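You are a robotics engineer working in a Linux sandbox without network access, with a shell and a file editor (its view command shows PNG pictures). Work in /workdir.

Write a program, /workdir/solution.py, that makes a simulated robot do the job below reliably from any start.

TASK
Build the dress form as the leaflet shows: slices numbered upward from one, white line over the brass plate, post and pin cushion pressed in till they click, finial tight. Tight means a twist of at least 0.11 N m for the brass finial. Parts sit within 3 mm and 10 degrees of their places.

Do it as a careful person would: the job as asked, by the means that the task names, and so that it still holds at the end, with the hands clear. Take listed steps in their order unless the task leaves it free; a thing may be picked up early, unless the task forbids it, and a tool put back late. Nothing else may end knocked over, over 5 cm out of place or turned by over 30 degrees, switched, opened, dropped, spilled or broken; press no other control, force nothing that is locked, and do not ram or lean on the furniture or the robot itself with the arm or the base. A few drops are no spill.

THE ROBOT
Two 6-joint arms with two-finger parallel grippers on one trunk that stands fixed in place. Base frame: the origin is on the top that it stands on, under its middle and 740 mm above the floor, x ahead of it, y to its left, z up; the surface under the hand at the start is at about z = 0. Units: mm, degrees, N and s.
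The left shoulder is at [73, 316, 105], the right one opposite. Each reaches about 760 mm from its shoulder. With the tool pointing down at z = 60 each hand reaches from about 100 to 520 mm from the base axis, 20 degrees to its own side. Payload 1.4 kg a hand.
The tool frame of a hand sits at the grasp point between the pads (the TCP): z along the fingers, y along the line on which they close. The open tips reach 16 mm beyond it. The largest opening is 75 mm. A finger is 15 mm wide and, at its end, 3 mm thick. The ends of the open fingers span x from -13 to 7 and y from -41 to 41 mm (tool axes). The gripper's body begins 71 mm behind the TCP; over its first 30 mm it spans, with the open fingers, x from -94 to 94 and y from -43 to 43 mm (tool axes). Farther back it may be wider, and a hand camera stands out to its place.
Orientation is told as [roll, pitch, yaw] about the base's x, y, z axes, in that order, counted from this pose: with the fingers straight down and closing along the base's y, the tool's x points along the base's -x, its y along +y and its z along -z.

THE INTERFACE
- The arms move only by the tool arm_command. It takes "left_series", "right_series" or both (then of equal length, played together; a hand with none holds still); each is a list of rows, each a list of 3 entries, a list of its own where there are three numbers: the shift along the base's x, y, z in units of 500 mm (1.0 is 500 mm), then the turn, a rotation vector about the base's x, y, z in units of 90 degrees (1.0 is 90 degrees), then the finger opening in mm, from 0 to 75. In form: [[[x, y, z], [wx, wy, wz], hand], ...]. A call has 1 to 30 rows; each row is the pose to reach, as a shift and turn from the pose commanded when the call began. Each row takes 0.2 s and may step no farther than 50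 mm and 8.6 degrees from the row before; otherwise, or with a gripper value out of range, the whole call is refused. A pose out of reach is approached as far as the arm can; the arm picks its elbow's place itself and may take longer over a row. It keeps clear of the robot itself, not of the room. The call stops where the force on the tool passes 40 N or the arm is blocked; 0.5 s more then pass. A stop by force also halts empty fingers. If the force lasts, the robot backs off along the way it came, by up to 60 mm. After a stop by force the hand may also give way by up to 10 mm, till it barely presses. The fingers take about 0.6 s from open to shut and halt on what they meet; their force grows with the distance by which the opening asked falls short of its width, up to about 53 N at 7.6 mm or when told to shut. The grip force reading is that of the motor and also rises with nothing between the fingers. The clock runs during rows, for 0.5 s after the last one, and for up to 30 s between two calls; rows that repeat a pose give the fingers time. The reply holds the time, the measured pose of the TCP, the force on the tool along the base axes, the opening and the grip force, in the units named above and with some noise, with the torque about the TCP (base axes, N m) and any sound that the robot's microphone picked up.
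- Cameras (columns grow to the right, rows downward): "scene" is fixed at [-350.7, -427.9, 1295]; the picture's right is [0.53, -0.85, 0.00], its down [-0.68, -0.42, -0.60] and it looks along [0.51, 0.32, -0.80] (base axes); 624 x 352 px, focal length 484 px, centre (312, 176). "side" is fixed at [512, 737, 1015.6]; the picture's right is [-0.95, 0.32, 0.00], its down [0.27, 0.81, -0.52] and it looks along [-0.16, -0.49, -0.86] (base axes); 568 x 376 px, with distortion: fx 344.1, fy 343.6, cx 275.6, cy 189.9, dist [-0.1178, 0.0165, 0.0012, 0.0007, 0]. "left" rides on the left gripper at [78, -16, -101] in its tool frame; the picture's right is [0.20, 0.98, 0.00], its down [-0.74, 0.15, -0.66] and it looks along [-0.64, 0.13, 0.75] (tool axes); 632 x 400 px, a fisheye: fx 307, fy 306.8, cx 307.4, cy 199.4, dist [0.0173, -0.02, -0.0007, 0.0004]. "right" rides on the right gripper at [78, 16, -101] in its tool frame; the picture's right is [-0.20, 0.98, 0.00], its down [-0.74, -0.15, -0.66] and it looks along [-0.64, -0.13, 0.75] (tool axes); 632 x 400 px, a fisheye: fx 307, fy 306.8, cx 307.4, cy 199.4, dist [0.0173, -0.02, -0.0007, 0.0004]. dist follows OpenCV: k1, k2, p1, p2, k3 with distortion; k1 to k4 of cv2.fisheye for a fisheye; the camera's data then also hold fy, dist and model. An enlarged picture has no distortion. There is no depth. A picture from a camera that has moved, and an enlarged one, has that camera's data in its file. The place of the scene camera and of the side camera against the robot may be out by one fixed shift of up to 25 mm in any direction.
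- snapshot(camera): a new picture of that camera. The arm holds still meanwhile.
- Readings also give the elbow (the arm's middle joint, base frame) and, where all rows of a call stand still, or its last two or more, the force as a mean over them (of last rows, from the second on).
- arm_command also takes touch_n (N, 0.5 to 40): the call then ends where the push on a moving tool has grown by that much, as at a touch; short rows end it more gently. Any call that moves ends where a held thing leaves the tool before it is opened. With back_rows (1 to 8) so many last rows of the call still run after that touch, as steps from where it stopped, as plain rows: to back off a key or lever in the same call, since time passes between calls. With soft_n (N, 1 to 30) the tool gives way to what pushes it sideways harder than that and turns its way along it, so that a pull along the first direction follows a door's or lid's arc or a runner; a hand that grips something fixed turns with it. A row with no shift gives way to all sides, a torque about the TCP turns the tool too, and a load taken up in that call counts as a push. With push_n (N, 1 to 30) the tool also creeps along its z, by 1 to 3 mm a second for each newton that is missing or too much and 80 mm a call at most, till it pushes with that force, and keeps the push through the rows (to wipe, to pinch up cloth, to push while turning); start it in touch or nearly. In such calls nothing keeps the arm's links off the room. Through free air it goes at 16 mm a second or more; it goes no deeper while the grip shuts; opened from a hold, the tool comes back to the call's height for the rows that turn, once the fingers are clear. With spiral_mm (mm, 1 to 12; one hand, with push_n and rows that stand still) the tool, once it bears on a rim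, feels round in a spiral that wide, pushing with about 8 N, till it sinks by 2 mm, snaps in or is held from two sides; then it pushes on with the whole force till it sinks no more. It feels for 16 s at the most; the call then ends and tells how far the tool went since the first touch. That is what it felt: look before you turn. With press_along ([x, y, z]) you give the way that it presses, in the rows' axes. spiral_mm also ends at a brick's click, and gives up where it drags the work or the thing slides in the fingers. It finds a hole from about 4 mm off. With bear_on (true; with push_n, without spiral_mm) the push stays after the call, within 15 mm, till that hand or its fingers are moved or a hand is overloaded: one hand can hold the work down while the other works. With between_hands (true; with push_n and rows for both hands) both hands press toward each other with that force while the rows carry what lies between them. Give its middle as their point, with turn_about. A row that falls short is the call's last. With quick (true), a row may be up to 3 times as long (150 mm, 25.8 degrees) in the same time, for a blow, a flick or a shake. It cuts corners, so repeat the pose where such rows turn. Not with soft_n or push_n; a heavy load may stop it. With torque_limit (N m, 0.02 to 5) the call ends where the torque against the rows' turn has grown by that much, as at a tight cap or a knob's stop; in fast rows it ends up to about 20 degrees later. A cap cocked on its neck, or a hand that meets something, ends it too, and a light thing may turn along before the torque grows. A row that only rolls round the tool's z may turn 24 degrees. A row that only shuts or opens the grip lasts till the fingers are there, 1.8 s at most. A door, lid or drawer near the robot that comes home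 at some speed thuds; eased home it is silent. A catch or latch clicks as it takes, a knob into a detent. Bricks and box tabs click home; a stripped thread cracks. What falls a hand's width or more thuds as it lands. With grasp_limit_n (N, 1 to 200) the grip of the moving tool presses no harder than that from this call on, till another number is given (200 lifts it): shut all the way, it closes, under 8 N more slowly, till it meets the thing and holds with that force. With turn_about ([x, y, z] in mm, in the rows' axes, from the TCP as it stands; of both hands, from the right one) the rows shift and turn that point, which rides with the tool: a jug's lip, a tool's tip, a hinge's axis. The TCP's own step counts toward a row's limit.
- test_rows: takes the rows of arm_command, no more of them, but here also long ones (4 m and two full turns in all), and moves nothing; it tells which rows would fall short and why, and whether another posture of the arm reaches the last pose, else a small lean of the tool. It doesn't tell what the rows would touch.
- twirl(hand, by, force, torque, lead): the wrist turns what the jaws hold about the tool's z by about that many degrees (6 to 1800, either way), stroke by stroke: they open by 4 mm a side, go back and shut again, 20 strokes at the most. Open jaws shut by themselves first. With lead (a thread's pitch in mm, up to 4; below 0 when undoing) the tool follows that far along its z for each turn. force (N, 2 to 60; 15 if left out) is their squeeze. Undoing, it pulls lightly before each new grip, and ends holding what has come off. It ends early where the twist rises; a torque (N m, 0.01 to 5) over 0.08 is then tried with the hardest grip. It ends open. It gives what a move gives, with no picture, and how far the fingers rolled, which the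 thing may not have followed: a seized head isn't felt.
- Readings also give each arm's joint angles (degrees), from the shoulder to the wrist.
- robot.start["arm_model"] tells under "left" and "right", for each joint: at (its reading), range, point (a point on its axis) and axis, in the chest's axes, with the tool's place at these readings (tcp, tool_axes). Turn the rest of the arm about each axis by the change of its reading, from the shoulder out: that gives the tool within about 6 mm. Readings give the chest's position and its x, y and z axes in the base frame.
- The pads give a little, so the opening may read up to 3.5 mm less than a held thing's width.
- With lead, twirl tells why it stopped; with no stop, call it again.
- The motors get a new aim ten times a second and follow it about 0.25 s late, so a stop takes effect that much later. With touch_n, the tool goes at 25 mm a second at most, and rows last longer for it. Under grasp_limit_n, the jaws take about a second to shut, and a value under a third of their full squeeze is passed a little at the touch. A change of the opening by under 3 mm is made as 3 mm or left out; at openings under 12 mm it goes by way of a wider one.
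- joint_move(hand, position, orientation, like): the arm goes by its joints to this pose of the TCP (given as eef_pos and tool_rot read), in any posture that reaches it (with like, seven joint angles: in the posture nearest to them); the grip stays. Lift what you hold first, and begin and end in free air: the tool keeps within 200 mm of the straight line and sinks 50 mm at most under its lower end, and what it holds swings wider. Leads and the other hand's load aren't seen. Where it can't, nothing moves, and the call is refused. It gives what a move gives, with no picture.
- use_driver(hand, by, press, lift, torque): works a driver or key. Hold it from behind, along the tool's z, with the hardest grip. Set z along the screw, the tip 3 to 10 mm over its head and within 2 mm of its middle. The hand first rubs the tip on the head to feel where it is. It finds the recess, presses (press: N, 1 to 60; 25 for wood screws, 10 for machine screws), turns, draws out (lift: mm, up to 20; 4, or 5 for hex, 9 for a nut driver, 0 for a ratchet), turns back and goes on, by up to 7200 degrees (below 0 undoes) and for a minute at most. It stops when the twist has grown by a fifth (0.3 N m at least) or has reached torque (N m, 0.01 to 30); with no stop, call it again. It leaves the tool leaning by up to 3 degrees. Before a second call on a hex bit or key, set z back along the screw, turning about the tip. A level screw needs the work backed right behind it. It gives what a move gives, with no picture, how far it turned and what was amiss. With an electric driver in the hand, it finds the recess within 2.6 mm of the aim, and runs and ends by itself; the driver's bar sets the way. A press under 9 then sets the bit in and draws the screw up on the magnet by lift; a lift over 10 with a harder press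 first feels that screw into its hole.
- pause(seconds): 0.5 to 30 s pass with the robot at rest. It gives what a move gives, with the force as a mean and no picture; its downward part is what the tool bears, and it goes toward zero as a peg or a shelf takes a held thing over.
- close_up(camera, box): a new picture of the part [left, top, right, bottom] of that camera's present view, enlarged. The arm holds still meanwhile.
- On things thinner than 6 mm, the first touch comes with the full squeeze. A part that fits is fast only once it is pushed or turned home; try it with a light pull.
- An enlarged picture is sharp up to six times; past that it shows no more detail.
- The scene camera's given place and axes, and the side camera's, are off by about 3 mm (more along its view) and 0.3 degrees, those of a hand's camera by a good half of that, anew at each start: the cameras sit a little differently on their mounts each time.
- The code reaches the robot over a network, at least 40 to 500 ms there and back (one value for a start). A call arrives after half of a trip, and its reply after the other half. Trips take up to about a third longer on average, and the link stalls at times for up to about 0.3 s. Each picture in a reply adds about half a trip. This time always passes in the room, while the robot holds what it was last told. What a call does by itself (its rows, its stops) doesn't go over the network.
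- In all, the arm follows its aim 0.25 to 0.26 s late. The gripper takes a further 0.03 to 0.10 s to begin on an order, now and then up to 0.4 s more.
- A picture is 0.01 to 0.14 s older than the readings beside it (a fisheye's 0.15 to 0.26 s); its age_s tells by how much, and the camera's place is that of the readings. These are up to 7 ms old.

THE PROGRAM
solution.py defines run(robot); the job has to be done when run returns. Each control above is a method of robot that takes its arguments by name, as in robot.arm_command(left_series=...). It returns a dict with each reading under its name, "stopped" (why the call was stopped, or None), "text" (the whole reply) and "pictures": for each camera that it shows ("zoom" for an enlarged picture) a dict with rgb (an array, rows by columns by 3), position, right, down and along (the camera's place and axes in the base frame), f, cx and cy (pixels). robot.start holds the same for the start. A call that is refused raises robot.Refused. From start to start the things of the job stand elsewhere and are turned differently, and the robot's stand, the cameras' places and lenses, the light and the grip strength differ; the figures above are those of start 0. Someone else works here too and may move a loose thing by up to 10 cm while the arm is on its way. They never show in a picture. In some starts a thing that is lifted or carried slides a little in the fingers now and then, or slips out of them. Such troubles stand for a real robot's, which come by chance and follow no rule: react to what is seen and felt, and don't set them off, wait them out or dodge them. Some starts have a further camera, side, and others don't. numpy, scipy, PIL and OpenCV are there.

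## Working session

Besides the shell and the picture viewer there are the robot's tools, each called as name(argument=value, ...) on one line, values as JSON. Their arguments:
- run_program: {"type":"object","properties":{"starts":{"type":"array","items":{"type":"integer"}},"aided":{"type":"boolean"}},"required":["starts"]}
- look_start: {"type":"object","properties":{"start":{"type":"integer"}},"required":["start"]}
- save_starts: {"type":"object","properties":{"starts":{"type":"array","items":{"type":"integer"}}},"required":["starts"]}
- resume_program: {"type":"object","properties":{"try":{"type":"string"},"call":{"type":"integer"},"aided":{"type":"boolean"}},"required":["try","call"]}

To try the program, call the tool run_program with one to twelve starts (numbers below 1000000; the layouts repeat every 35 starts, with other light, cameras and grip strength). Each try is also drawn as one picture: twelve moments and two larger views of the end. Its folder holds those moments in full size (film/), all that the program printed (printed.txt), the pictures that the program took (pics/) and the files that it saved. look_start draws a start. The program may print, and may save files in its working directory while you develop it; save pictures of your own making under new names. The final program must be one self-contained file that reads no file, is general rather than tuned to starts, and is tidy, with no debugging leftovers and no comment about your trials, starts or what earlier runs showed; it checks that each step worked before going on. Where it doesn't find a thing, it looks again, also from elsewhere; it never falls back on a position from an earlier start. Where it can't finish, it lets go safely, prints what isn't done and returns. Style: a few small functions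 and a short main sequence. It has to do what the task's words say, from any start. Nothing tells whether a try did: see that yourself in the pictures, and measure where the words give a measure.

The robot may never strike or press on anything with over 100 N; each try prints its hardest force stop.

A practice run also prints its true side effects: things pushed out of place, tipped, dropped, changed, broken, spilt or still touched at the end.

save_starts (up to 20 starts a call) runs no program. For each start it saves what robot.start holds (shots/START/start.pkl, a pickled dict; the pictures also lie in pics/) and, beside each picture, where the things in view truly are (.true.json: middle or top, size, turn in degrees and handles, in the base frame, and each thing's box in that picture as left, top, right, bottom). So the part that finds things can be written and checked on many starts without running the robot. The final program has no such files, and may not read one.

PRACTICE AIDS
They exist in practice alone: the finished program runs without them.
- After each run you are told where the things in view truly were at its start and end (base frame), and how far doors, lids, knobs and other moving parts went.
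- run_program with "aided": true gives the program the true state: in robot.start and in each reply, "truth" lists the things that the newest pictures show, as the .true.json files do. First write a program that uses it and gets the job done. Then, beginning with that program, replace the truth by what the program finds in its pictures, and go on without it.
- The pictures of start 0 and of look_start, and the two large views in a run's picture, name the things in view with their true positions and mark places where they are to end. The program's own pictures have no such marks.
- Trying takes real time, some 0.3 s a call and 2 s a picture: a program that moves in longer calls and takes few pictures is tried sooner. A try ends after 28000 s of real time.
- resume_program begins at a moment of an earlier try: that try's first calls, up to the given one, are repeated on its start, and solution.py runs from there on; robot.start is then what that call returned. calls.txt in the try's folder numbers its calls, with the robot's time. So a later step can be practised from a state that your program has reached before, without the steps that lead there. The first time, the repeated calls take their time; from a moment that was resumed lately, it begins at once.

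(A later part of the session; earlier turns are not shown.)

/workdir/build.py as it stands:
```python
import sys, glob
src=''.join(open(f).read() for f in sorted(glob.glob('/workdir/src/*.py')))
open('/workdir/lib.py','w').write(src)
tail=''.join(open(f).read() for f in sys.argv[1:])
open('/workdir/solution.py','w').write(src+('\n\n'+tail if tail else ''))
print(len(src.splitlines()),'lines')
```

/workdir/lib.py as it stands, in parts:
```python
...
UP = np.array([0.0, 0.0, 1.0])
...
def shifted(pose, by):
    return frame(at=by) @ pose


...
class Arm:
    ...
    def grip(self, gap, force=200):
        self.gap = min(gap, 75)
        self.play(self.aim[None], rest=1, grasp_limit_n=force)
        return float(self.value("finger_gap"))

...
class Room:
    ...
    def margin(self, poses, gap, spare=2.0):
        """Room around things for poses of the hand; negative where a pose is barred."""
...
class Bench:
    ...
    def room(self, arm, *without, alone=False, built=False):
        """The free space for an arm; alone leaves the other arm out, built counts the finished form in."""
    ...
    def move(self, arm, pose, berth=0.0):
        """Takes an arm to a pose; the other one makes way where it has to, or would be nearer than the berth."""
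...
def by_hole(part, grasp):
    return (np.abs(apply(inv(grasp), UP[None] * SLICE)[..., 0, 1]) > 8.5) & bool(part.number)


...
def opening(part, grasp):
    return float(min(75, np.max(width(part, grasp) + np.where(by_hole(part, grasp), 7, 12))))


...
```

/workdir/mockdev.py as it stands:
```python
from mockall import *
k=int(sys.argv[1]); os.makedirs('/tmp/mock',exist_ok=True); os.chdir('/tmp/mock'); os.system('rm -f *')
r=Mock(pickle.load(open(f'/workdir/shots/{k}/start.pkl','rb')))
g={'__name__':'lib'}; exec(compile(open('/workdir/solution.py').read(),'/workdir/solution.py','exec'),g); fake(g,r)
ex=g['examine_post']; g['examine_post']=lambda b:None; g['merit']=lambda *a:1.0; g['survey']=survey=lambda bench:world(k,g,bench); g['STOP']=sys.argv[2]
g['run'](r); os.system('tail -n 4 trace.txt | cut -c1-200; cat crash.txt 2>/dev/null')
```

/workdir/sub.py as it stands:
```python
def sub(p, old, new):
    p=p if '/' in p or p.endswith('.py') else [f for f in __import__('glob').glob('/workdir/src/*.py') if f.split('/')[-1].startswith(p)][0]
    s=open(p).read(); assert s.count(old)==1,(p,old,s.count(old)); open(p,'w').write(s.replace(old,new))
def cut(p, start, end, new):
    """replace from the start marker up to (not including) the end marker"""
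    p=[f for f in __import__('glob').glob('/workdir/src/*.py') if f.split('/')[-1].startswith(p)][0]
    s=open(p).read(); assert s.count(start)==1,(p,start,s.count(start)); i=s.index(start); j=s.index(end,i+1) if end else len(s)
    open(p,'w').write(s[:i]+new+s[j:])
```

```bash
cd /workdir && cat src/j_job.py src/k_main.py | grep -v "^ *trace("
```

```text
# ---------------------------------------------------------------- the job

def watch(bench, arm, point, anew=False):
    """Brings the other arm's camera to where it sees a point from beside the working hand; anew asks for another side."""
    other = bench.other(arm)
    before = unit((other.pose @ other.mount())[:3, 3] - point)

    def dislike(sights, distances):
        hidden = 2 * (1 - np.abs(sights @ arm.pose[:3, 1])) * (arm.load is not bench.post)
        return distances / 120 + hidden + 3 * np.abs(sights[:, 2] - 0.35) + anew * 12 * (sights @ before) ** 8

    viewpoint(bench, other, around(point, 20), dislike)


def set_right(picture, guess, step):
    """Shifts a picture's pose till it shows a model where that is guessed to be. Tells if it shows it at all."""
    seen = locate(guess, tries=4, step=step)
    if seen.score > 0.45:
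        picture.pose = shifted(picture.pose, -guess.gone(seen.pose)[:3])
    return seen.score > 0.45


def side_view(bench, arm, point, aim):
    """The other arm's picture of a point, set right by the target and the load; none if it does not show the load."""
    picture = bench.other(arm).close_up(point + 12 * UP, 55)
    eye = picture.eye
    if set_right(picture, aim([picture.without(arm.hulls, 3)], (6, 6, 6)), 2.0):
        bench.discord = picture.eye - eye
    if not set_right(picture, Guess(arm.load, arm.pose @ arm.held, [picture.without(arm.hulls, 1)], (3, 3, 3, 0.3, 0.3, 0.3)), 1.5):
        if arm.load is not bench.post:
            return []
        check_held(arm, picture.without(arm.hulls, 3))
    return [picture.without(arm.hulls, 1)]


def measure_pair(bench, arm, target, point, own):
    """Measures the load and what it goes on, near a point, in the same pictures."""
    part, hand, was = arm.load, arm.pose, bench.base.pose @ target.seat

    def aim(pictures, spread):
        hiding = [apply(hand @ arm.held, part.solid)] + [bench.cushion.points] * (part is bench.post)
        return Guess(target, found, [picture.without(hiding, 2) for picture in pictures], (*spread, 0.1, 0.1, 0.3), frame(at=point))

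    found = was
    found = locate(aim([own], (4, 4, 1.5))).pose
    pictures = [own, *side_view(bench, arm, point, aim)]
    if part is bench.post:
        watch(bench, arm, point, anew=True)
        pictures += side_view(bench, arm, point, aim)
    if len(pictures) > 1:
        found = locate(aim(pictures, (3, 3, 3))).pose
    guesses = [held_guess(arm, pictures), aim(pictures, (4, 4, 1.5 * len(pictures)))]
    (pose, found), met = fit_together(guesses, [guess.pose for guess in guesses], [0.01, 3, 3][:len(pictures)], 2.5 + 2 * (part is bench.post))
    if min(map(share, met)) < 0.3:
        raise Failed(f"the {part.name} and the {target.name} are not seen as they should be")
    if target is bench.base:
        pose, found = shifted(np.array([pose, found]), UP * (was - found)[2, 3] * (part is bench.post))
    arm.held = inv(hand) @ pose
    bench.set_base(flat((found @ inv(target.seat))[:3, 3], heading(found[:3, 0])))


def align(bench, arm, target, place):
    """Holds the load at a place in the base's frame, as the cameras see it against the target."""
    for _ in range(6):
        was, held, point = bench.base.pose, arm.held, apply(bench.base.pose, place[:3, 3]) - 10 * UP
        arm.settle(was @ place @ inv(held), within=0.6)
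        own = arm.close_up(arm.pose[:3, 3] if arm.load is bench.post else point, 50)
        check_held(arm, own)
        if apart(held, arm.held)[0] < 5:
            measure_pair(bench, arm, target, point, own)
        error = inv(bench.base.pose @ place) @ arm.pose @ arm.held
        if norm(error[:3, 3] * [1, 1, 0.5]) < 1.5 and norm(rotvec(error)) < 1.5 and apart(was, bench.base.pose)[0] < 1:
            return
    if norm(error[:2, 3]) > 2.5 or norm(rotvec(error)) > 2.5:
        raise Failed(f"the {arm.load.name} cannot be held steady over its place")


def sink(arm, start, depth, steer=False):
    """Lowers the hand in small steps till it is so deep under a pose or gets no further. Tells if it got there."""
    lead, most = 0.0, 8 if steer else 12
    while (left := arm.pose[2, 3] - start[2, 3] + depth) > 1 and lead < most:
        was, by = arm.pose, min(3.5, left + 0.5)
        stopped = arm.line(shifted(arm.goal, 0.7 * steer * ((start - was) @ arm.held)[:3, 3] * [1, 1, 0] - by * UP))
        lead = most if stopped else max(0.0, lead + by + (arm.pose - was)[2, 3])
    return lead < most


def wiggle(arm, axis):
    """Circles and twists the hand a little about an upright axis, with the push that is on it."""
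    hand = arm.goal
    arm.follow([shifted(turned(hand, UP * 2.5 * np.sin(np.radians(a / 2)), axis), 3 * toward(a)) for a in range(0, 720, 45)] + [hand])


def ease(arm, by):
    """Takes the push off the hand after it has been sunk onto something."""
    arm.line(shifted(arm.goal, by * UP))
    arm.reckon()


def depth_of(arm, entry):
    return (entry - arm.pose)[2, 3]


def press_home(arm):
    """Presses down ever harder till it has clicked, and a little more."""
    arm.aim = origin = arm.joints
    for force in range(6, 52, 5):
        home = arm.clicked
        if arm.press(origin, force) or home or arm.value("wrist_force")[2] > 33:
            break
    arm.press(origin, 6)
    arm.press(arm.joints, 1)
    arm.reckon()
    return arm.clicked


def look_at_base(bench, arm):
    base, hiding = bench.base, [part.points for part in bench.parts if part.mounted]
    picture = arm.close_up(base.pose[:3, 3], 65).without(hiding)
    fit = locate_widely(Guess(base, base.pose, [picture], (6, 6, 1.5, 0.2, 0.2, 3)), np.outer(range(-24, 25, 6), UP), (12, 12, 0.8, 0.2, 0.2, 3))
    if fit.score < 0.4:
        base.lose()
        raise Failed("the base is not where it was")
    bench.set_base(fit.pose)


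def check_base(bench):
    """Measures where the base stands, from the side of its brass plate; seeks it if it is not there."""
    with contextlib.suppress(Failed):
        if bench.base.pose is not None:
            pose = bench.base.pose
            arm, wished = free_arm(bench, pose[:3, 3]), unit(UP - pose[:3, 0])
            viewpoint(bench, arm, around(pose[:3, 3], 40), lambda sights, distances: distances / 200 + 2 * norm(sights - wished))
            look_at_base(bench, arm)
    seek(bench, bench.base)
    bench.set_base(bench.base.pose)


def clear_way(bench):
    """Moves aside the parts that the turning base would hit or the finished form would shut in."""
    for part in bench.parts:
        for _ in range(3):
            seek(bench, part)
            distance, early = norm((part.points - bench.base.pose[:3, 3])[:, :2]).min(), part in (bench.cushion, bench.post)
            if distance > SWEEP and (early or distance > 250 or any(len(picks(bench, arm, part, True)[0]) for arm in bench.arms)):
                break
            restage(bench, part, grasps(part), preference(part, grasps(part), 15), True)


def turn_base(bench):
    """Turns the base so that the arm can hold slices by their narrow way at the top of the post."""
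    arm, base = bench.builder, bench.base
    by = wrap(heading(base.pose[:3, 3] - arm.foot) - heading(base.pose[:3, 1]), 180)
    if abs(by) < 20:
        return
    by -= 8 * np.sign(by)
    choices = np.array([pinch(UP * base.waist, azimuth, tilt, base.depth) for azimuth in range(0, 360, 90) for tilt in (0, 10, 20)])
    room = bench.room(arm, base, alone=True)
    sweep = np.array([turned(base.pose, UP * angle, base.pose[:3, 3]) @ choices for angle in np.linspace(0, by, 8)])
    cost = np.where(room.margin(np.concatenate([sweep, hover(sweep)]), 50) > 0, 0, np.inf).max(0) + strain(arm, sweep.reshape(-1, 4, 4)).reshape(8, -1).max(0)
    grasp = choices[cost.argmin()]
    arm.grip(50)
    bench.move(arm, hover(base.pose @ grasp))
    look_at_base(bench, arm)
    arm.settle(hover(base.pose @ grasp, 25))
    arm.line(base.pose @ grasp, step=6, rest=1)
    arm.grip(0, 40)
    hand = arm.pose
    arm.play(arm.joints_for(np.array([turned(hand, UP * angle, base.pose[:3, 3]) for angle in np.linspace(0, by, 20)])), rest=1)
    moved = arm.pose @ inv(hand) @ base.pose
    bench.set_base(flat([*moved[:2, 3], base.pose[2, 3]], heading(moved[:3, 0])))
    arm.grip(50)
    arm.line(hover(arm.pose), rest=1)
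    look_at_base(bench, arm)


def places_for(part, height):
    """A part's poses over its seat that are all the same to it, in the base's frame."""
    turns = [0] if part.number else range(0, 360, 90 if part.name == "post" else 15)
    return np.array([frame(at=UP * (height - part.seat[2, 3])) @ part.seat @ flat((0, 0, 0), turn) for turn in turns])


def entry_height(bench, part):
    """Height of a part's bottom, in the base's frame, as it comes to what it goes on."""
    return {bench.cushion: 11.5, bench.post: SOCKET}.get(part, POST)


def placing_costs(bench, room, part, choices):
    """For each grasp and each of the part's equal places: how awkward it is to bring the part there."""
    places = bench.base.pose @ places_for(part, entry_height(bench, part))
    hands = places[None] @ choices[:, None]
    costs = sum(strain(room.arm, shifted(hands, UP * up).reshape(-1, 4, 4)) for up in (18, -12)).reshape(hands.shape[:2])
    costs += np.abs(wrap(heading(-hands[..., :3, 0]) - heading(places[0, :3, 3] - room.arm.foot))) / 90
    costs += 9 * (part is bench.cushion) * (hands[..., 2, 2] > -0.87)
    for i in range(len(choices)):
        for k in np.argsort(costs[i])[:4]:
            if costs[i, k] < 9 and room.margin([shifted(hands[i, k], UP * up) for up in (18, 4 if by_hole(part, choices[i]) else -8)], opening(part, choices[i])).min() >= 4:
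                costs[i, np.arange(len(places)) != k] = np.inf
                break
        else:
            costs[i] = np.inf
    return costs


def fetch(bench, part):
    """Gets a part into the building arm's hand, held so that it can be mounted."""
    arm = bench.builder
    seek(bench, part)
    if part is bench.post:
        examine_post(bench)
    for _ in range(4):
        choices, room = grasps(part), bench.room(arm, part, alone=True)
        costs = placing_costs(bench, room, part, choices).min(1) + preference(part, choices, 10 if part is bench.cushion else 40)
        choices, costs = choices[np.isfinite(costs)], costs[np.isfinite(costs)]
        if not len(choices):
            raise Failed(f"the {part.name} cannot be brought to its place")
        total = costs + grasp_costs(room, part, part.pose @ choices, choices) + worn(part, choices)
        if total.min() < costs.min() + 6 + len(part.tried):
            take(bench, arm, part, choices[total.argmin()])
            return arm
        restage(bench, part, choices[costs < costs.min() + 3], costs[costs < costs.min() + 3])
    raise Failed(f"the {part.name} cannot be grasped the right way")


def summit(bench):
    """What shows of the post's upper end, as a thing to aim at."""
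    post, last = bench.post, [part for part in bench.parts if part.mounted][-1]
    top = 0 if last is post else last.seat[2, 3] + last.height
    shape = [post.shape[post.shape[:, 2] > top]]
    if top > POST - 25:
        shape.append(last.shape + np.pad(last.seat[:3, 3], (0, 10)))
    return Thing("post", np.concatenate(shape), post.solid, seat=post.seat)


def bring(bench, arm, height):
    """Takes the load over its seat, in the way that suits the grasp. Returns its place at that height, in the base's frame."""
    part = arm.load
    costs = placing_costs(bench, bench.room(arm, part, alone=True), part, inv(arm.held)[None])[0]
    if not np.isfinite(costs).any():
        raise Failed(f"the {part.name} sits badly in the fingers")
    place = places_for(part, height)[costs.argmin()]
    bench.move(arm, shifted(bench.base.pose @ place @ inv(arm.held), UP * (entry_height(bench, part) + 18 - height)))
    watch(bench, arm, apply(bench.base.pose, place[:3, 3]))
    check_held(arm)
    return place


def insert(bench, part, enter, above=5.0):
    """Fetches a part, holds it right over what it goes on and lets it enter there; if it does not, it is aimed anew."""
    arm, height = fetch(bench, part), entry_height(bench, part)
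    for _ in range(4):
        place = bring(bench, arm, height + above)
        align(bench, arm, summit(bench) if height == POST else bench.base, place)
        entry, arm.sounds = shifted(bench.base.pose @ place @ inv(arm.held), -UP * above), ""
        if enter(bench, arm, entry):
            return release(arm)
        arm.line(shifted(arm.goal, UP * (entry - arm.goal)[2, 3] + 18 * UP), step=5, rest=1)
        check_held(arm)
    raise Failed(f"the {part.name} does not go into its place")


def onto_pin(bench, arm, entry):
    sink(arm, entry, 0, steer=True)
    sink(arm, entry, 11.5)
    return press_home(arm)


def into_socket(bench, arm, entry):
    if sink(arm, entry, 4, steer=True) and not sink(arm, entry, SOCKET - 3):
        ease(arm, 8)
    return depth_of(arm, entry) > 14


def onto_tip(bench, arm, entry):
    sink(arm, entry, 0, steer=True)
    if not sink(arm, entry, 9):
        ease(arm, 8)
    return depth_of(arm, entry) > 3


def over_post(bench, arm, entry):
    """Guides the load down the post as far as the hand can; a round part that binds frees itself when it is let go."""
    part = arm.load
    if by_hole(part, inv(arm.held)):
        return sink(arm, entry, 7.5, steer=True)
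    room = bench.room(arm, *(other for other in bench.parts if other is not bench.post))
    depths = np.arange(1, POST - part.seat[2, 3], 3.0)
    clear = room.margin(shifted(entry, -UP * depths[:, None]), opening(part, inv(arm.held))) >= 4
    depth = depths[np.logical_and.accumulate(clear)].max(initial=8)
    if not sink(arm, entry, min(depth, 10), steer=True):
        return False
    if not sink(arm, entry, min(depth, 22)):
        wiggle(arm, bench.base.middle)
        ease(arm, 6)
        if not sink(arm, entry, min(depth, 22)):
            ease(arm, 9)
            return not part.number
    arm.line(shifted(arm.goal, UP * (depth_of(arm, entry) - depth)), step=5, touch_n=5)
    return True


def mount_cushion(bench, cushion):
    insert(bench, cushion, onto_pin)


def backed(hand, by):
    return shifted(hand, -by * hand[..., :3, 2])


def mount_post(bench, post):
    """Stands the post in its socket, and then takes it by its top to press it home."""
    arm = bench.builder
    if post.pose is None or lean(post.pose) > 20:
        insert(bench, post, into_socket, 9)
    post.pose = bench.base.pose @ frame(at=UP * 4)
    choices = np.array([pinch(UP * (POST - below), azimuth, tilt, 9) for azimuth in range(0, 360, 90) for tilt in (10, 15, 20, 25) for below in (55, 65)])
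    hands, radial = post.pose @ choices, heading(post.pose[:3, 3] - arm.foot)
    cost = strain(arm, hands) + strain(arm, backed(hands, 30)) + np.abs(choices[:, 2, 2] + 1) * 10 + np.abs(wrap(heading(-hands[:, :3, 0]) - radial)) / 30
    before = shifted(hands[cost.argmin()], -55 * toward(heading(-hands[cost.argmin(), :3, 0])) - 20 * UP)
    arm.grip(40)
    bench.move(arm, before)
    arm.settle(before, within=1.5)
    picture = arm.close_up(apply(post.pose, UP * 170), 45)
    fit = locate(Guess(post, post.pose, [picture], (5, 5, 0.3, 1.5, 1.5, 1), post.pose @ frame(at=UP * 200)), tries=4)
    if fit.score < 0.35:
        post.lose()
        raise Failed("the post does not stand in its socket")
    arm.line(fit.pose @ choices[cost.argmin()], step=6, rest=1)
    arm.settle(fit.pose @ choices[cost.argmin()])
    holding = arm.grip(0) > 5
    arm.line(hands[cost.argmin()], step=2, rest=1)
    clicked = holding and press_home(arm)
    arm.grip(40)
    arm.line(before, rest=1)
    if not clicked:
        raise Failed("the post does not click")


def on_post(bench, part, height):
    """Looks from the side for a part on the post, at about a height over the base. Returns its pose or None."""
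    pose = bench.base.pose @ places_for(part, height)[0]
    arm, point = bench.other(bench.builder), apply(pose, UP * part.height)
    viewpoint(bench, arm, around(point, 25), lambda sights, distances: distances / 250 + 2 * np.abs(sights[:, 2] - 0.65))
    post = apply(bench.base.pose, box((-5, 5), (-5, 5), (height + part.height, POST)).reshape(-1, 3))
    picture = arm.close_up(point, part.radius + 18)
    picture.pose = shifted(picture.pose, bench.discord)
    picture = picture.without([post, *bench.other(arm).hulls], 0.5)
    guess = Guess(part, pose, [picture], (2.5, 2.5, 3, 1, 1, 2 if part.number else 0.1))
    seated = height == part.seat[2, 3]
    fit = locate(guess) if seated else locate_widely(guess, itertools.product((0, 12, -12), (0, 12, -12), (0,)), (3, 3, 5, 6, 6, 6))
    value = merit(bench, part, fit, [picture])
    return fit.pose if max(value, fit.score - 0.05) > 0.4 and abs((fit.pose - pose)[2, 3]) < (5 if seated else 12) else None


def shake_down(bench, part):
    """Pinches a part that has caught on the post's tip, and wiggles it."""
    arm = free_arm(bench, part.middle)
    hand = pinch(part.middle, heading(part.middle - arm.foot), 45, 6)
    arm.grip(75)
    bench.move(arm, backed(hand, 45))
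    arm.line(hand, step=6, rest=1)
    arm.grip(0, 6)
    wiggle(arm, part.middle)
    arm.grip(75)
    arm.line(backed(hand, 45), rest=1)


def settled(bench, part):
    """Tells if a part sits in its place on the post; one that has caught on the tip is shaken down first."""
    for _ in range(3):
        if on_post(bench, part, part.seat[2, 3]) is not None:
            return True
        part.pose = on_post(bench, part, SHOULDER_AT)
        if part.pose is None:
            break
        shake_down(bench, part)
    part.hints.append((0.3, bench.base.middle * [1, 1, 0], 150))
    part.pose = None
    return False


def mount_on_post(bench, part):
    """Threads a part on the post, unless it has got there already after it left the hand."""
    if not (part.pose is None and part.tried and settled(bench, part)):
        insert(bench, part, over_post)
        part.pose = bench.base.pose @ part.seat
        if not settled(bench, part):
            raise Failed(f"the {part.name} is not in its place")


def finial_gap(bench, arm):
    """Measures the finial on the tip. Returns its height over the neck ring."""
    finial, ring = bench.finial, bench.parts[-2]
    picture = arm.close_up(finial.middle - 6 * UP, 40)
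    fit = locate_widely(Guess(finial, flat(finial.pose[:3, 3]), [picture], (2, 2, 2, 0.3, 0.3, 0.1)), [(0, 0, 0)], (9, 9, 1, 0.3, 0.3, 0.1))
    if fit.score < 0.4:
        finial.lose()
        raise Failed("the finial is not on the tip")
    finial.pose = fit.pose
    below = locate(Guess(ring, flat([*fit.pose[:2, 3], ring.pose[2, 3]]), [picture.without([finial.points], 0.5)], (0.5, 0.5, 2, 0.3, 0.3, 0.1)))
    return (fit.pose - below.pose)[2, 3] - ring.height


def swing_range(bench, arm, hand):
    """The angles between which the hand can swing about the post's axis."""
    angles, room = np.arange(-52, 53, 4.0), bench.room(arm, *bench.parts[-3:], bench.post)
    poses = np.array([turned(hand, UP * angle, bench.finial.middle) for angle in angles])
    free = (room.margin(poses, 36) >= 8) & (strain(arm, poses) + strain(arm, shifted(poses, -10 * UP)) < 2)
    stretches, _ = ndimage.label(free)
    angles = angles[stretches == stretches[len(angles) // 2]]
    if not free[len(free) // 2] or np.ptp(angles) < 30:
        raise Failed("no room to turn the finial")
    return angles.min(), angles.max()


def swing(arm, hand, axis, end, **options):
    """Swings the hand about an upright axis to an angle from a pose."""
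    start = wrap(heading(arm.pose[:3, 1]) - heading(hand[:3, 1]))
    angles = np.linspace(start, end, int(abs(end - start) / (4 if options else 7)) + 2)[1:]
    arm.reckon()
    return arm.follow([turned(hand, UP * angle, axis) for angle in angles], rest=2, **options)


def stroke(arm, hand, axis, start, end, torque):
    """Turns the finial by one stroke. Tells if that was ended by the torque."""
    swing(arm, hand, axis, start)
    arm.settle(turned(hand, UP * start, axis), 1.2, 3)
    arm.grip(0, 40)
    stopped = swing(arm, shifted(hand, -0.5 * UP), axis, end, torque_limit=torque)
    arm.grip(36)
    return "torque" in str(stopped)


def mount_finial(bench, finial):
    """Sets the finial on the tip and screws it down till two strokes in a row end at the torque."""
    if finial.tried and finial.last_pose[2, 3] > POST / 2:
        finial.pose = on_post(bench, finial, finial.last_pose[2, 3] - bench.base.pose[2, 3])
    if finial.pose is None or finial.pose[2, 3] < POST / 2:
        insert(bench, finial, onto_tip)
    arm, stops = free_arm(bench, finial.middle), 0

    def hand():
        return pinch(apply(finial.pose, UP * 9), heading(finial.middle - arm.foot), 65, 6)

    arm.grip(36)
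    bench.move(arm, backed(hand(), 45))
    finial_gap(bench, arm)
    low, high = swing_range(bench, arm, hand())
    arm.line(hand(), step=8, rest=1)
    try:
        for _ in range(int(4000 / (high - low))):
            gap = finial_gap(bench, arm)
            if stops >= 2 and gap < 4.5:
                return
            if stops >= 2:
                stroke(arm, hand(), finial.middle, low, high, 0.35)
                stops = 0
            else:
                stops = (stops + 1) * stroke(arm, hand(), finial.middle, high, low, 0.18)
        raise Failed("the finial does not get tight")
    finally:
        arm.reckon()
        arm.line(backed(arm.pose, 45), rest=1)


# ---------------------------------------------------------------- the main sequence

def mount(bench, part):
    steps = {bench.cushion: mount_cushion, bench.post: mount_post, bench.finial: mount_finial}
    steps.get(part, mount_on_post)(bench, part)
    part.mounted, part.pose = True, bench.base.pose @ part.seat


def locate_all(bench):
    """Takes a closer look for whatever the survey did not show."""
    for thing in (bench.base, *bench.parts):
        seek(bench, thing)
    examine_post(bench)


def free_hands(bench):
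    """Puts back what the hands still hold."""
    for arm in bench.arms:
        arm.reckon()
        if arm.gap == 0:
            with contextlib.suppress(Failed):
                arm.line(shifted(arm.pose, 30 * UP), step=6, rest=1)
        if arm.load:
            put_back(bench, arm)


def persist(bench, step, *args, attempts=7):
    """Does a step; where it goes wrong, frees the hands, looks at the base and tries again."""
    for attempt in range(attempts):
        try:
            if attempt:
                free_hands(bench)
            if attempt and step is not survey:
                check_base(bench)
            return step(bench, *args)
        except bench.mishaps as failure:
            print("Trying again:", failure)
    raise Missing(f"it went wrong {attempts} times")


def leave(bench):
    """Takes both hands, empty, away from the work."""
    with contextlib.suppress(*bench.mishaps):
        free_hands(bench)
    for arm in bench.arms:
        with contextlib.suppress(*bench.mishaps):
            bench.park(arm)


def run(robot):
    bench = Bench(robot)
    try:
        persist(bench, survey)
        persist(bench, locate_all)
        persist(bench, clear_way)
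        persist(bench, turn_base)
        for part in bench.parts:
            persist(bench, mount, part)
        print("The dress form is built.")
    except Missing as reason:
        print(f"Giving up, as {reason}. Not mounted:", ", ".join(part.name for part in bench.parts if not part.mounted))
    leave(bench)
```

```bash
cd /workdir && cat src/h_ufind.py src/h_view.py | grep -v "^ *trace("; awk 'length>120' solution.py
```

```text
# ---------------------------------------------------------------- finding the kit

def isolation(image, radius, but):
    """How much each cell differs from those at a radius from it, in all but so many of twelve directions."""
    centre = cv2.GaussianBlur(image, None, radius / 5 / Ground.CELL)
    around = np.rint(toward(np.arange(0.0, 360, 30))[:, :2] * radius / Ground.CELL).astype(int)
    return np.nan_to_num(np.sort([norm(centre - np.roll(centre, offset, (0, 1))) for offset in around], 0)[but])


def grounded(part, pose, floor):
    """A pose raised or lowered till the part touches the floor."""
    points = apply(pose, part.solid)
    return shifted(pose, UP * np.max(floor.at(points) - points[:, 2]))


def postures(part, middle, floor, rest, yaws):
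    """Ways in which a part may rest with its middle over a point; on a step in the floor it may also lean."""
    around = toward(np.arange(0.0, 360, 15))
    uphill = floor.at(middle + np.array([0.5, 1])[:, None, None] * part.radius * around).sum(0) @ around
    leans = np.arange(0, np.degrees(np.arctan2(BOARD, 0.6 * part.radius)), 8) if norm(uphill) > 1 else [0]
    turns = [rot(angle * unit(np.cross(uphill, UP))) @ rot(UP * yaw) @ rot([0, rest, 0]) for angle in leans for yaw in yaws]
    poses = [grounded(part, frame(turn, middle) @ frame(at=-UP * part.height / 2), floor) for turn in turns]
    return poses + [shifted(pose, -BOARD * UP) for pose in poses[:len(yaws)] if len(leans) > 1]


def print_match(part, pose, pictures):
    """How well a slice's number matches what the pictures show in the place of its label."""
    middle, half = label_of(part.number)
    dots = np.pad(np.unpackbits(np.frombuffer(bytes.fromhex(NUMERALS[part.number - 1]), np.uint8)).reshape(16, 16), 1)
    grid = middle + np.pad(np.moveaxis(np.indices((24, 24)), 0, -1) - 11.5, ((0, 0), (0, 0), (0, 1))) * half / 10
    matches = []
    for picture in pictures:
        grain = norm(apply(pose, middle) - picture.eye) / picture.focal[0]
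        seen = picture.colours(picture.project(apply(pose, grid))).mean(2)
        ink = cv2.GaussianBlur(dots.astype(np.float32), None, 0.3 + 0.7 * grain)
        matches.append(cv2.matchTemplate(seen, -ink, cv2.TM_CCOEFF_NORMED).max())
    return float(np.mean(matches))


def unlike(bench, part, angle, tone, weights=1):
    """How far a tone is from that of a part which leans by an angle; about 1 is usual."""
    tints = np.linspace(part.tints[0], part.tints[-1 if angle > 60 else 0], 3)
    return norm(weights * (tone - bench.wood - tints) / (np.array([0.22, 0.12, 0.17]) + 0.15 * np.abs(tints))).min()


def merit(bench, part, fit, pictures):
    """How plainly a fit shows that very part, by its edges and its blank underside, its number or its colour."""
    if part.number and lean(fit.pose) > 90:
        face = apply(fit.pose, np.multiply.outer([0.5, 0.65, 0.8], part.solid * [1, 1, 0]).reshape(-1, 3))
        shades = [picture.colours(picture.project(face), picture.smoothed(1))[:, 2].std() for picture in pictures]
        return fit.score - 2 * max(0, min(shades) - 0.1)
    if part.number:
        return fit.score + print_match(part, fit.pose, pictures) - 0.75
    if not part.tints:
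        return fit.score
    points = apply(fit.pose, 0.8 * part.solid + 0.1 * part.height * UP)
    tone = np.median([tones(picture.colours(picture.project(points), picture.smoothed(1))) for picture in pictures], (0, 1))
    return fit.score - 0.15 * max(0, unlike(bench, part, lean(fit.pose), tone) - 1.2) - 0.06 * (45 < lean(fit.pose) < 135)


class Search:
    """Looks for things around a point, in pictures taken from several sides."""

    ENOUGH = 0.42

    def __init__(self, bench, pictures, centre, reach):
        hiding = [bench.sheet] + [part.points for part in bench.parts if part.mounted]
        self.bench, self.pictures = bench, [picture.without(hiding) for picture in pictures]
        self.found = {part: 1.0 for part in bench.parts if part.pose is not None}
        (top, bottom), (left, right) = Ground.cells(centre + np.outer([-1, 1], [reach, reach, 0]))
        area = Ground().surface[max(top, 40):min(bottom, 430), left:right]
        self.places, self.open = [area + height * UP for height in (12, 20, 29)], bench.stand().at(area) < 1
        strayed = any(part.pose is None and part.tried for part in bench.parts)
        self.barred = Ground(bench.stand().grown(7).heights > 22 * strayed)
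        self.layers = [overhead(self.pictures, places) for places in self.places]
        self.brightness = [np.nan_to_num(layer[..., 0], nan=bench.wood[0]) for layer in self.layers]

    def fit(self, thing, poses, spread, count=4):
        """The best fit of a thing near any of some poses: its merit, the thing and its pose."""
        middles = [flat(apply(pose, UP * thing.height / 2), heading(pose[:3, 2])) for pose in poses]
        views = best_views(self.pictures, middles[0][:3, 3], count)
        if len(views) < 2:
            return -1.0, thing, poses[0]
        guesses = [Guess(thing, pose, views, spread, middle) for pose, middle in zip(poses, middles)]
        fit = locate(*guesses, tries=2 + len(poses) // 12, step=1.5)
        return merit(self.bench, thing, fit, views), thing, fit.pose

    def pattern(self, images, pattern, turns, count):
        return pattern_places(images, self.places, pattern, turns, count, self.open)

    def supports(self, thing):
        """The slices on which a round part may have landed."""
        return [part for part in self.found if part.number and not part.mounted and thing.tints and thing.tried]

    def taken(self, thing, point):
        """Tells if what shows at a point is a fixed thing, the brass plate or a part that is known."""
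        base = self.bench.base.pose
        if self.barred.at(point) > 0 or base is not None and inside(apply(inv(base), point), (-60, -24), (-37, 37)):
            return True
        return any(norm((part.points - point)[:, :2]).min() < 6 or norm((part.middle - point)[:2]) < 0.55 * part.radius
                   for part in self.found if part.radius < 60 and part not in self.supports(thing))

    def accept(self, fits):
        """Gives things their poses, the plainest first and one to a place."""
        for value, thing, pose in sorted(fits, key=lambda fit: -fit[0]):
            middle = apply(pose, UP * thing.height / 2)
            if value > 0.2 and thing not in self.found and (thing.radius > 60 or not self.taken(thing, middle)):
                if value > self.ENOUGH + 0.04 * sum(norm(middle - place) < 15 for place in thing.missed):
                    thing.pose, self.found[thing] = pose, value
                else:
                    thing.hints.append((value, middle * [1, 1, 0], min(thing.radius + 45, 150)))

    def base(self):
        brass = self.pattern([self.layers[0][..., 2]], [(1, (-9, 9), (-28, 28)), (-1, (-18, 18), (-37, 37))], range(0, 180, 4), 4)
        poses = [pose @ flat((0, 0, PLATE - pose[2, 3]), turn) @ flat((42, 0, 0)) for pose in brass for turn in (0, 180)]
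        return [self.fit(self.bench.base, [pose], (3, 3, 1, 0.2, 0.2, 3), 6) for pose in poses]

    def post(self):
        post, fits = self.bench.post, []
        for places, image in zip(self.places, self.brightness):
            bar = [(1, (-125, 125), (-4, 4)), (-1, (-125, 125), (-14, 14))]
            for middle in pattern_places([ndimage.white_tophat(image, 9).clip(0, 0.2)], [places], bar, range(0, 180, 2), 2, self.open):
                poses = [middle @ frame(rot(UP * turn) @ rot([0, 90, 0]), -5 * UP) @ frame(at=-UP * 126) for turn in (0, 180)]
                fits += [self.fit(post, [pose], (5, 2.5, 1.5, 1, 1, 1), 6) for pose in poses]
        return fits

    def slices(self, parts):
        marks = [(-1, (-5, 5), (-5, 5)), (0.7, (7, 18), (-2.5, 2.5)), (0.7, (-8, 8), (-25, -12)), (-0.4, (-16, 16), (-12, 14))]
        images = [(image - ndimage.median_filter(image, 15)).clip(-0.2, 0.2) for image in self.brightness[:2]]
        floor, fits = self.bench.footing(), []
        for pose in self.pattern(images, marks, range(0, 360, 10), 22):
            value, _, pose = self.fit(MARKS, postures(MARKS, pose[:3, 3], floor, 0, [heading(pose[:3, 0])]), (3, 3, 3, 3, 3, 5))
            if value > 0.25:
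                views = best_views(self.pictures, pose[:3, 3], 3)
                for part in sorted(parts, key=lambda part: -print_match(part, pose, views))[:3]:
                    fits.append(self.fit(part, [pose], (1, 1, 1.5, 3, 3, 3)))
        return fits

    def spots(self):
        """Places where something stands out from the floor, with its tone there; the plainest first."""
        spots = []
        for places, layer in zip(self.places, self.layers):
            strength = np.maximum(isolation(layer, 11, 1), isolation(layer, 28, 1)) * self.open
            peaks = (strength == ndimage.maximum_filter(strength, 13)) & (strength > 0.15)
            spots += zip(strength[peaks], places[peaks], cv2.medianBlur(cv2.medianBlur(layer, 5), 5)[peaks])
        return [spot[1:] for spot in sorted(spots, key=lambda spot: -spot[0])]

    def anywhere(self, part, spots, rests):
        """Fits of a part, resting in any of some ways, at the spots that may be it."""
        floor, tried, fits = self.bench.footing(), [], []
        for support in self.supports(part):
            floor = floor.with_solid(support.points)
        for point, tone in spots:
            angles = [rest for rest in rests if part.number or unlike(self.bench, part, rest, tone, np.array([0, 1, 1])) < 1.8]
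            if angles and len(tried) < 20 and not self.taken(part, point) and all(norm(point - other) > 10 for other in tried):
                tried.append(point)
                for rest in angles:
                    yaws = range(0, 360, 15) if part.number or rest % 180 else [0]
                    fits.append(self.fit(part, postures(part, point, floor, rest, yaws), (7, 7, 1, 3, 3, 4 if len(yaws) > 1 else 0.1), 3))
        return fits

    def take_stock(self):
        """Finds what it can of the things whose poses are unknown."""
        parts = [part for part in self.bench.parts if part.pose is None]
        if self.bench.base.pose is None:
            self.accept(self.base())
        if self.bench.post in parts:
            self.accept(self.post())
        if any(part.number for part in parts):
            self.accept(self.slices([part for part in parts if part.number]))
        spots = self.spots()
        self.accept([fit for part in parts if part.tints for fit in self.anywhere(part, spots, [0])])
        for part in parts:
            if self.found.get(part, 0) < self.ENOUGH + 0.1 and (part.number and part not in self.found or len(part.rests) > 1):
                known = [(self.found.pop(part), part, part.pose)] if part in self.found else []
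                rests = [rest for rest in part.rests[1:] or (0, 180) if rest <= 90 or part.tried]
                self.accept(known + self.anywhere(part, spots, rests))


# ---------------------------------------------------------------- looking

def viewpoint(bench, arm, points, dislike):
    """Brings an arm's camera to where it sees some points; dislike rates the way from their middle to the eye."""
    point, body = np.mean(points, 0), bench.other(arm).points
    ways = np.array(list(itertools.product(range(0, 360, 12), range(-10, 51, 10), (170, 220, 280, 350, 430), (22, 38, 52))), float)
    ahead = arm.mount()[:3, 3] + ways[:, 2:3] * rot(-ways[:, 3:] * [0, 1, 0])[..., 2]
    poses = frame(rot(ways[:, :1] * UP) @ rot(-ways[:, 1:2] * [0, 1, 0]) @ DOWN, point) @ frame(at=-ahead)
    poses = np.concatenate([arm.pose[None], poses[np.isfinite(arm.joints_for(poses)[:, 0])]])
    cameras = poses @ arm.mount()
    sights, distances = unit(cameras[:, :3, 3] - point), norm(cameras[:, :3, 3] - point)
    lines = point + (cameras[:, None, :3, 3] - point) * np.linspace(0.1, 1, 30)[:, None]
    hidden = (bench.stand().at(lines) > lines[..., 2] + 8).any(1) | (unit(body[norm(body - point) > 60][::3] - point) @ sights.T > np.cos(0.2)).any(0)
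    unseen = 1 - arm.fisheye.shows(arm.fisheye.pixels(apply(inv(cameras), np.array(points)))).mean(1)
    costs = dislike(sights, distances) + 5 * hidden + 10 * unseen + strain(arm, poses) + 0.6 * (np.arange(len(poses)) > 0)
    room = Room(arm, Ground(bench.footing().heights + 45), bench.things().with_points(body, 25))
    for best in np.array_split(np.argsort(costs), 10):
        best = best[room.margin(poses[best], 75.0) >= 14]
        if len(best):
            arm.grip(75) if arm.gap < 75 else None
            return bench.move(arm, poses[best[0]]) if best[0] else None
    raise Failed(f"no place for the {arm.name} camera")


def around(point, radius):
    """A point and six others beside, over and under it."""
    return point + radius * np.concatenate([np.zeros((1, 3)), np.eye(3), -np.eye(3)])


def free_arm(bench, point):
    """The arm nearest to a point, with the other one out of its way."""
    arm = bench.nearest(point)
    bench.park(bench.other(arm))
    return arm


def look_around(bench, point, reach):
    """Searches the table around a point in enlarged pictures from four sides."""
    arm, pictures = free_arm(bench, point), []

    def dislike(sights, distances):
        alike = sum(np.exp(-norm(sights - unit(picture.eye - point)) / 0.3) for picture in pictures)
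        return np.abs(distances - 330) / 100 + 4 * (1 - sights[:, 2]) + 5 * alike

    for _ in range(4):
        viewpoint(bench, arm, around(point, reach / 2) * [1, 1, 0], dislike)
        pictures.append(arm.close_up(point + 10 * UP, reach))
        pictures[-1].play = 2.0
    search = Search(bench, pictures, point, reach)
    search.take_stock()


def seek(bench, thing):
    """Finds a thing whose pose is unknown: where it may be, and else all over the table."""
    start, visited = thing.hints[0][1] if thing.hints else bench.centre, []
    tiles = [bench.centre + (x, y, 0) for x in (-230, -30, 170) for y in range(-500, 501, 200)]
    thing.hints += [(0.27 - norm(tile - start) / 20000, tile, 150) for tile in tiles]
    while thing.pose is None and thing.hints and len(visited) < 40:
        _, point, reach = thing.hints.pop(np.argmax([hint[0] for hint in thing.hints]))
        if all(norm(point - other) > reach / 3 or far > reach for other, far in visited):
            visited.append((point, reach))
            look_around(bench, point, reach)
    if thing.pose is None:
        raise Missing(f"the {thing.name} is nowhere to be seen")
    thing.hints = []


def fit_post(post, pose, pictures):
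    """The best fit of the lying post along the line of a pose, and how well its threaded tip is met."""
    tip = Thing("tip", post.shape[post.shape[:, 2] > SHOULDER_AT + 3], post.solid)
    middle = flat(post.middle, heading(pose[:3, 2]))
    fits = [locate(Guess(post, pose @ frame(at=UP * by), pictures, (3, 3, 3, 1, 1, 1), middle)) for by in range(-30, 31, 10)]
    tips = [locate(Guess(tip, fit.pose, pictures, (1, 1, 1, 0.1, 0.1, 0.1), frame(at=apply(fit.pose, UP * POST)))) for fit in fits]
    return max(zip(fits, tips), key=lambda pair: 3 * pair[0].score + pair[1].score)


def examine_post(bench):
    """Measures the lying post by its two ends; where it has been laid out high, it has two rests under it."""
    post = bench.post
    arm, ends = free_arm(bench, post.middle), apply(post.pose, np.outer([5, POST - 5], UP))
    viewpoint(bench, arm, np.concatenate([around(end, 25) for end in ends]), lambda sights, distances: distances / 200 + 4 * (1 - sights[:, 2]))
    pictures = [arm.close_up(end, 50) for end in ends]
    both_ways = [fit_post(post, turned(post.pose, UP * turn, apply(post.pose, UP * SHOULDER_AT / 2)), pictures) for turn in (0, 180)]
    (_, wrong), (fit, tip) = sorted(both_ways, key=lambda pair: pair[1].score)
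    if fit.score < 0.42 or tip.score < max(0.3, wrong.score + 0.1):
        post.miss()
        raise Failed("the post is not where it was")
    post.pose = fit.pose
    for place in apply(post.pose, np.outer([50, 208], UP)):
        if place[2] - bench.floor.at(place) > 12 and not post.tried:
            rest = box((-7, 7), (-14, 14), (-6, -5)).reshape(-1, 3)
            bench.fixed = bench.fixed.with_solid(apply(flat(place, heading(post.pose[:3, 2])), rest))


def tour(bench, views, middle=None):
    """Pictures from those views that have room and, if its middle is known, are over the work."""
    pictures = []
    for arm in bench.arms:
        for pose in view_poses(arm, views):
            if bench.room(arm, alone=True).margin(pose, arm.gap) > 0 and (middle is None or abs(pose[1, 3] - middle) < 520):
                bench.move(arm, pose)
                pictures.append(arm.snapshot())
        bench.park(arm)
    return pictures


def survey(bench):
    """Calibrates the arms, maps the table and finds the kit."""
    pictures = bench.pictures + tour(bench, INNER_VIEWS + bench.rng.normal(0, 3 * bool(bench.pictures), (1, 6)))
    bench.pictures = pictures
    points = calibrate(bench.arms, pictures)
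    leaflet = points[(points[:, 2] > 50) & (points[:, 0] > 480)]
    pictures += tour(bench, OUTER_VIEWS, np.median(leaflet[:, 1]) if len(leaflet) else 0)
    map_table(bench, pictures, calibrate(bench.arms, pictures))
    search = Search(bench, pictures, bench.centre, 560)
    search.take_stock()
    lying = [apply(part.pose, np.zeros(3)) for part in search.found if part.number and lean(part.pose) < 4]
    if len(lying) > 6:
        residue = np.array(lying) - bench.floor.at(np.array(lying))[:, None] * UP
        level(bench, pictures, residue[np.abs(residue[:, 2] - np.median(residue[:, 2])) < 4])
    """Evenly spread points on the model's edges that a picture shows: points, directions across and ahead, brighter side."""
    """The shifted poses within a guess's spread that lay most of its edges on edges of the pictures, with their merits."""
    """Like locate; where the model is not plainly there, it is also sought farther off and turned about the pivot's axes."""
    tints: tuple = ()                 # its brightness, redness and yellowness against the boards; last, those of its underside
    """Ways to leave a part: turn, height over the floor and dislike. An overturned slice is left to topple right side up."""
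    """Poses in which a part may be left on a level, free place, and how much each one's place and stance are disliked."""
    """Ways to bring a part into the open, dragged by its hole or carried just over the table: cost, arm, grasp and shift."""
    """Brings the other arm's camera to where it sees a point from beside the working hand; anew asks for another side."""
            if costs[i, k] < 9 and room.margin([shifted(hands[i, k], UP * up) for up in (18, 4 if by_hole(part, choices[i]) else -8)], opening(part, choices[i])).min() >= 4:
    """Takes the load over its seat, in the way that suits the grasp. Returns its place at that height, in the base's frame."""
```

```bash
cd /workdir && export OMP_NUM_THREADS=1 OPENBLAS_NUM_THREADS=1 && cat > e1.py <<'EOF'
from sub import *
sub('h_view','''            arm.grip(75) if arm.gap < 75 else None
            return bench.move(arm, poses[best[0]]) if best[0] else None
''','''            if arm.gap < 75:
                arm.grip(75)
            if best[0]:
                bench.move(arm, poses[best[0]])
            return
''')
sub('j_job','''    for i in range(len(choices)):
        for k in np.argsort(costs[i])[:4]:
            if costs[i, k] < 9 and room.margin([shifted(hands[i, k], UP * up) for up in (18, 4 if by_hole(part, choices[i]) else -8)], opening(part, choices[i])).min() >= 4:
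''','''    for i, grasp in enumerate(choices):
        ups = np.outer([18, 4 if by_hole(part, grasp) else -8], UP)
        for k in np.argsort(costs[i])[:4]:
            if costs[i, k] < 9 and room.margin(shifted(hands[i, k], ups), opening(part, grasp)).min() >= 4:
''')
EOF
python3 e1.py && cat dev/trace.py dev/full.py dev/guard.py tr.sh && python3 build.py dev/trace.py dev/full.py dev/guard.py && timeout 400 python3 mockdev.py 0 collar
```

```text
LOG, FORCED = [], {}
OUT = open("trace.txt", "w")


def trace(tag, what, **more):
    import pickle
    np.set_printoptions(suppress=True, precision=1, linewidth=250)
    if isinstance(what, Picture):
        strip = lambda p: {**p.__dict__, "_free": None, "_original": None, "mask": np.packbits(p.free), "rgb": cv2.imencode(".jpg", p.rgb, [1, 97, cv2.IMWRITE_JPEG_SAMPLING_FACTOR, cv2.IMWRITE_JPEG_SAMPLING_FACTOR_444])[1]}
        if "side" in more:
            more["side"] = strip(more["side"])
        with open("log.pkl", "ab") as f:
            pickle.dump((tag, strip(what), more), f)
        line = f"#{len(LOG)} {tag} {more.get('part')} score {more.get('score', 0):.2f}"
        LOG.append(tag)
        if "pose" in more:
            line += f" at {more['pose'][:3, 3]} lean {lean(more['pose']):.0f}"
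        if "was" in more:
            line += f" moved {(more['pose'] - more['was'])[:3, 3]} {rotvec(more['pose'] @ inv(more['was']))}"
        if "target" in more:
            line += f" | {more['target'][0]} {more['target'][1][:3, 3]} {more['target'][2]:.2f}"
    elif isinstance(what, Arm):
        line = f"{tag} {what.name} t={what.reply.get('t')} {what.pose[:3, 3]} F{what.value('wrist_force')} gap {what.value('finger_gap')} " + " ".join(
            f"{k}={np.round(v, 1) if not isinstance(v, str) else v}" for k, v in more.items())
    else:
        line = f"{tag} {what} {more}"
    print(line, file=OUT, flush=True)




class Counted:
    def __init__(self, robot, first=0):
        self._robot, self.calls, self.last = robot, first, robot.start
        self.start, self.Refused = robot.start, robot.Refused

    def __getattr__(self, name):
        def call(**k):
            reply = getattr(self._robot, name)(**k)
            self.calls += 1
            self.last = reply if "left_eef_pos" in reply else self.last
            heard = [l for l in reply.get("text", "").splitlines() if l.startswith("heard")]
            if "out of reach" in reply.get("text", ""):
                print("!! short", self.calls, [l[:400] for l in reply["text"].splitlines() if "out of reach" in l], file=OUT, flush=True)
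            if heard or reply.get("stopped"):
                print(f"!! call {self.calls} t={reply.get('t')} {heard} {reply.get('stopped')}", file=OUT, flush=True)
            return reply
        return call


def plain(o):
    if isinstance(o, Picture):
        return ("Picture", {**o.__dict__, "_free": None, "_smoothed": {}})
    if isinstance(o, Ground):
        return ("Ground", o.heights.astype(np.float16))
    return ("raw", o)


def unplain(o):
    if o[0] == "Picture":
        p = Picture.__new__(Picture)
        p.__dict__.update(o[1])
        return p
    return Ground(o[1]) if o[0] == "Ground" else o[1]


def checkpoint(bench, name):
    import pickle, time
    robot = bench.arms[0].robot
    robot.pause(seconds=0.5)
    state = dict(calls=robot.calls, t=robot.last.get("t"), start=(robot.start["arm_model"], {k: v for k, v in robot.start.items() if k not in ("pictures", "truth")}, {n: robot.start["pictures"][n] for n in ("left", "right")}), key=list(robot.last["left_eef_pos"]) + list(robot.last["right_eef_pos"]), name=name,
                 arms=[{k: plain(v) for k, v in a.__dict__.items() if k not in ("robot", "reply", "load", "fisheye")} for a in bench.arms],
                 loads=[a.load and a.load.name for a in bench.arms],
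                 bench={k: plain(v) for k, v in bench.__dict__.items() if isinstance(v, (Ground, float, int, np.ndarray))},
                 parts=[{k: v for k, v in p.__dict__.items() if k not in ("shape", "solid", "seat", "waist", "depth", "discs")} for p in bench.parts + [bench.base]])
    import gzip
    pickle.dump(state, gzip.open(f"ckpt_{robot.calls}_{state['t']}.pkz", "wb", 1))
    print(f"== checkpoint call {robot.calls} t={state['t']} cpu={time.process_time():.0f} before {name}", file=OUT, flush=True)


def restored(robot):
    import pickle, glob, gzip
    now = robot.start
    forced = FORCED.get(round(now["t"]))
    for f in [forced[0]] if forced else sorted(glob.glob("/workdir/runs/*/ckpt_*.pkz"), reverse=True):
        if forced:
            state = pickle.load(gzip.open(f, "rb"))
            break
        if abs(float(f[:-4].split("_")[-1]) - now["t"]) > 0.3:
            continue
        state = pickle.load(gzip.open(f, "rb"))
        if abs(state["t"] - now["t"]) < 0.3 and np.abs(np.subtract(state["key"], list(now["left_eef_pos"]) + list(now["right_eef_pos"]))).max() < 1:
            break
    else:
        assert now["t"] < 5, "no checkpoint here"
        return None
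    import os
    calls = [int(l.split()[0]) for l in open(os.path.dirname(f) + "/calls.txt") if "pause" in l and abs(float(l.split()[1]) - state["t"]) < 0.3]
    robot = Counted(robot, forced[1] if forced else calls[0])
    robot.start = {**state["start"][1], "pictures": state["start"][2]}
    bench = Bench(robot)
    for arm, d, load in zip(bench.arms, state["arms"], state["loads"]):
        arm.__dict__.update({k: unplain(v) for k, v in d.items()})
        arm.reply, arm.load = now, next((p for p in bench.parts if p.name == load), None)
        if arm.aim.ndim == 2 or forced:
            arm.reckon()
    bench.__dict__.update({k: unplain(v) for k, v in state["bench"].items()})
    for p, d in zip(bench.parts + [bench.base], state["parts"]):
        p.__dict__.update(d)
    if forced:
        forced[2](bench)
    print("restored", f, state["name"], file=OUT, flush=True)
    return bench


_persist = persist


def persist(bench, step, *args, **k):
    import time
    trace("==", step.__name__, part=args and args[0].name, cpu=round(time.process_time()))
    _persist(bench, step, *args, **k)
    checkpoint(bench, f"after {step.__name__} {args and args[0].name}")


def run(robot):
    bench = restored(robot) or Bench(Counted(robot))
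    try:
        if bench.centre is None:
            persist(bench, survey)
            import pickle
            pickle.dump((bench.arms[0].robot.start, [{**p.__dict__, "_free": None, "_smoothed": {}} for p in bench.pictures]), open("survey2.pkl", "wb"))
        if not bench.cushion.mounted:
            if not getattr(bench, "located", 0):
                bench.located = 1
                persist(bench, locate_all)
            if STOP == "locate":
                return
            persist(bench, clear_way)
            persist(bench, turn_base)
        for part in bench.parts:
            if not part.mounted:
                persist(bench, mount, part)
            if part.name == STOP:
                return
        print("The dress form is built.")
    except Missing as reason:
        print(f"Giving up, as {reason}. Not mounted:", ", ".join(part.name for part in bench.parts if not part.mounted))
    leave(bench)
    trace("end", bench.arms[0], calls=bench.arms[0].robot.calls)


STOP = None


_run = run


def run(robot):
    import traceback
    try:
        _run(robot)
    except Exception as e:
        open("crash.txt", "w").write(traceback.format_exc())
        print("CRASH", repr(e)[:200])
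#!/bin/bash
# tr.sh RUN START FROM_REGEX [N] [exclude regex]
awk "/$3/{p=1} p" /workdir/runs/$1_start$2/trace.txt | grep -Ev "${5:-^sink|^press| side | around }" | sed -E 's/ +/ /g; s/\[ /[/g; s/ t=[0-9.]+//; s/ F\[[^]]*\]//; s/score //; s/array//g' | cut -c1-${W:-150} | head -${4:-40}
2634 lines
sink left t=0.0 [328.5 131.5 260.8] F[ 0.1 -1.   0. ] gap 30.0 depth=22.0 lead=0.5 off=[-0.1  0.1] turn=[-0.1 -0.2 -0.1]
down left t=0.0 [327.6 131.3 179. ] F[ 0.1 -1.   0. ] gap 30.0 depth=103.8 want=103.0 off=[-0.9 -0. ]
#30 seat collar score 0.90 at [332.1 129.7  31.9] lean 0 moved [0. 0. 0.] [ 0.  0. -0.]
== checkpoint call 135 t=0.0 cpu=25 before after mount collar
```

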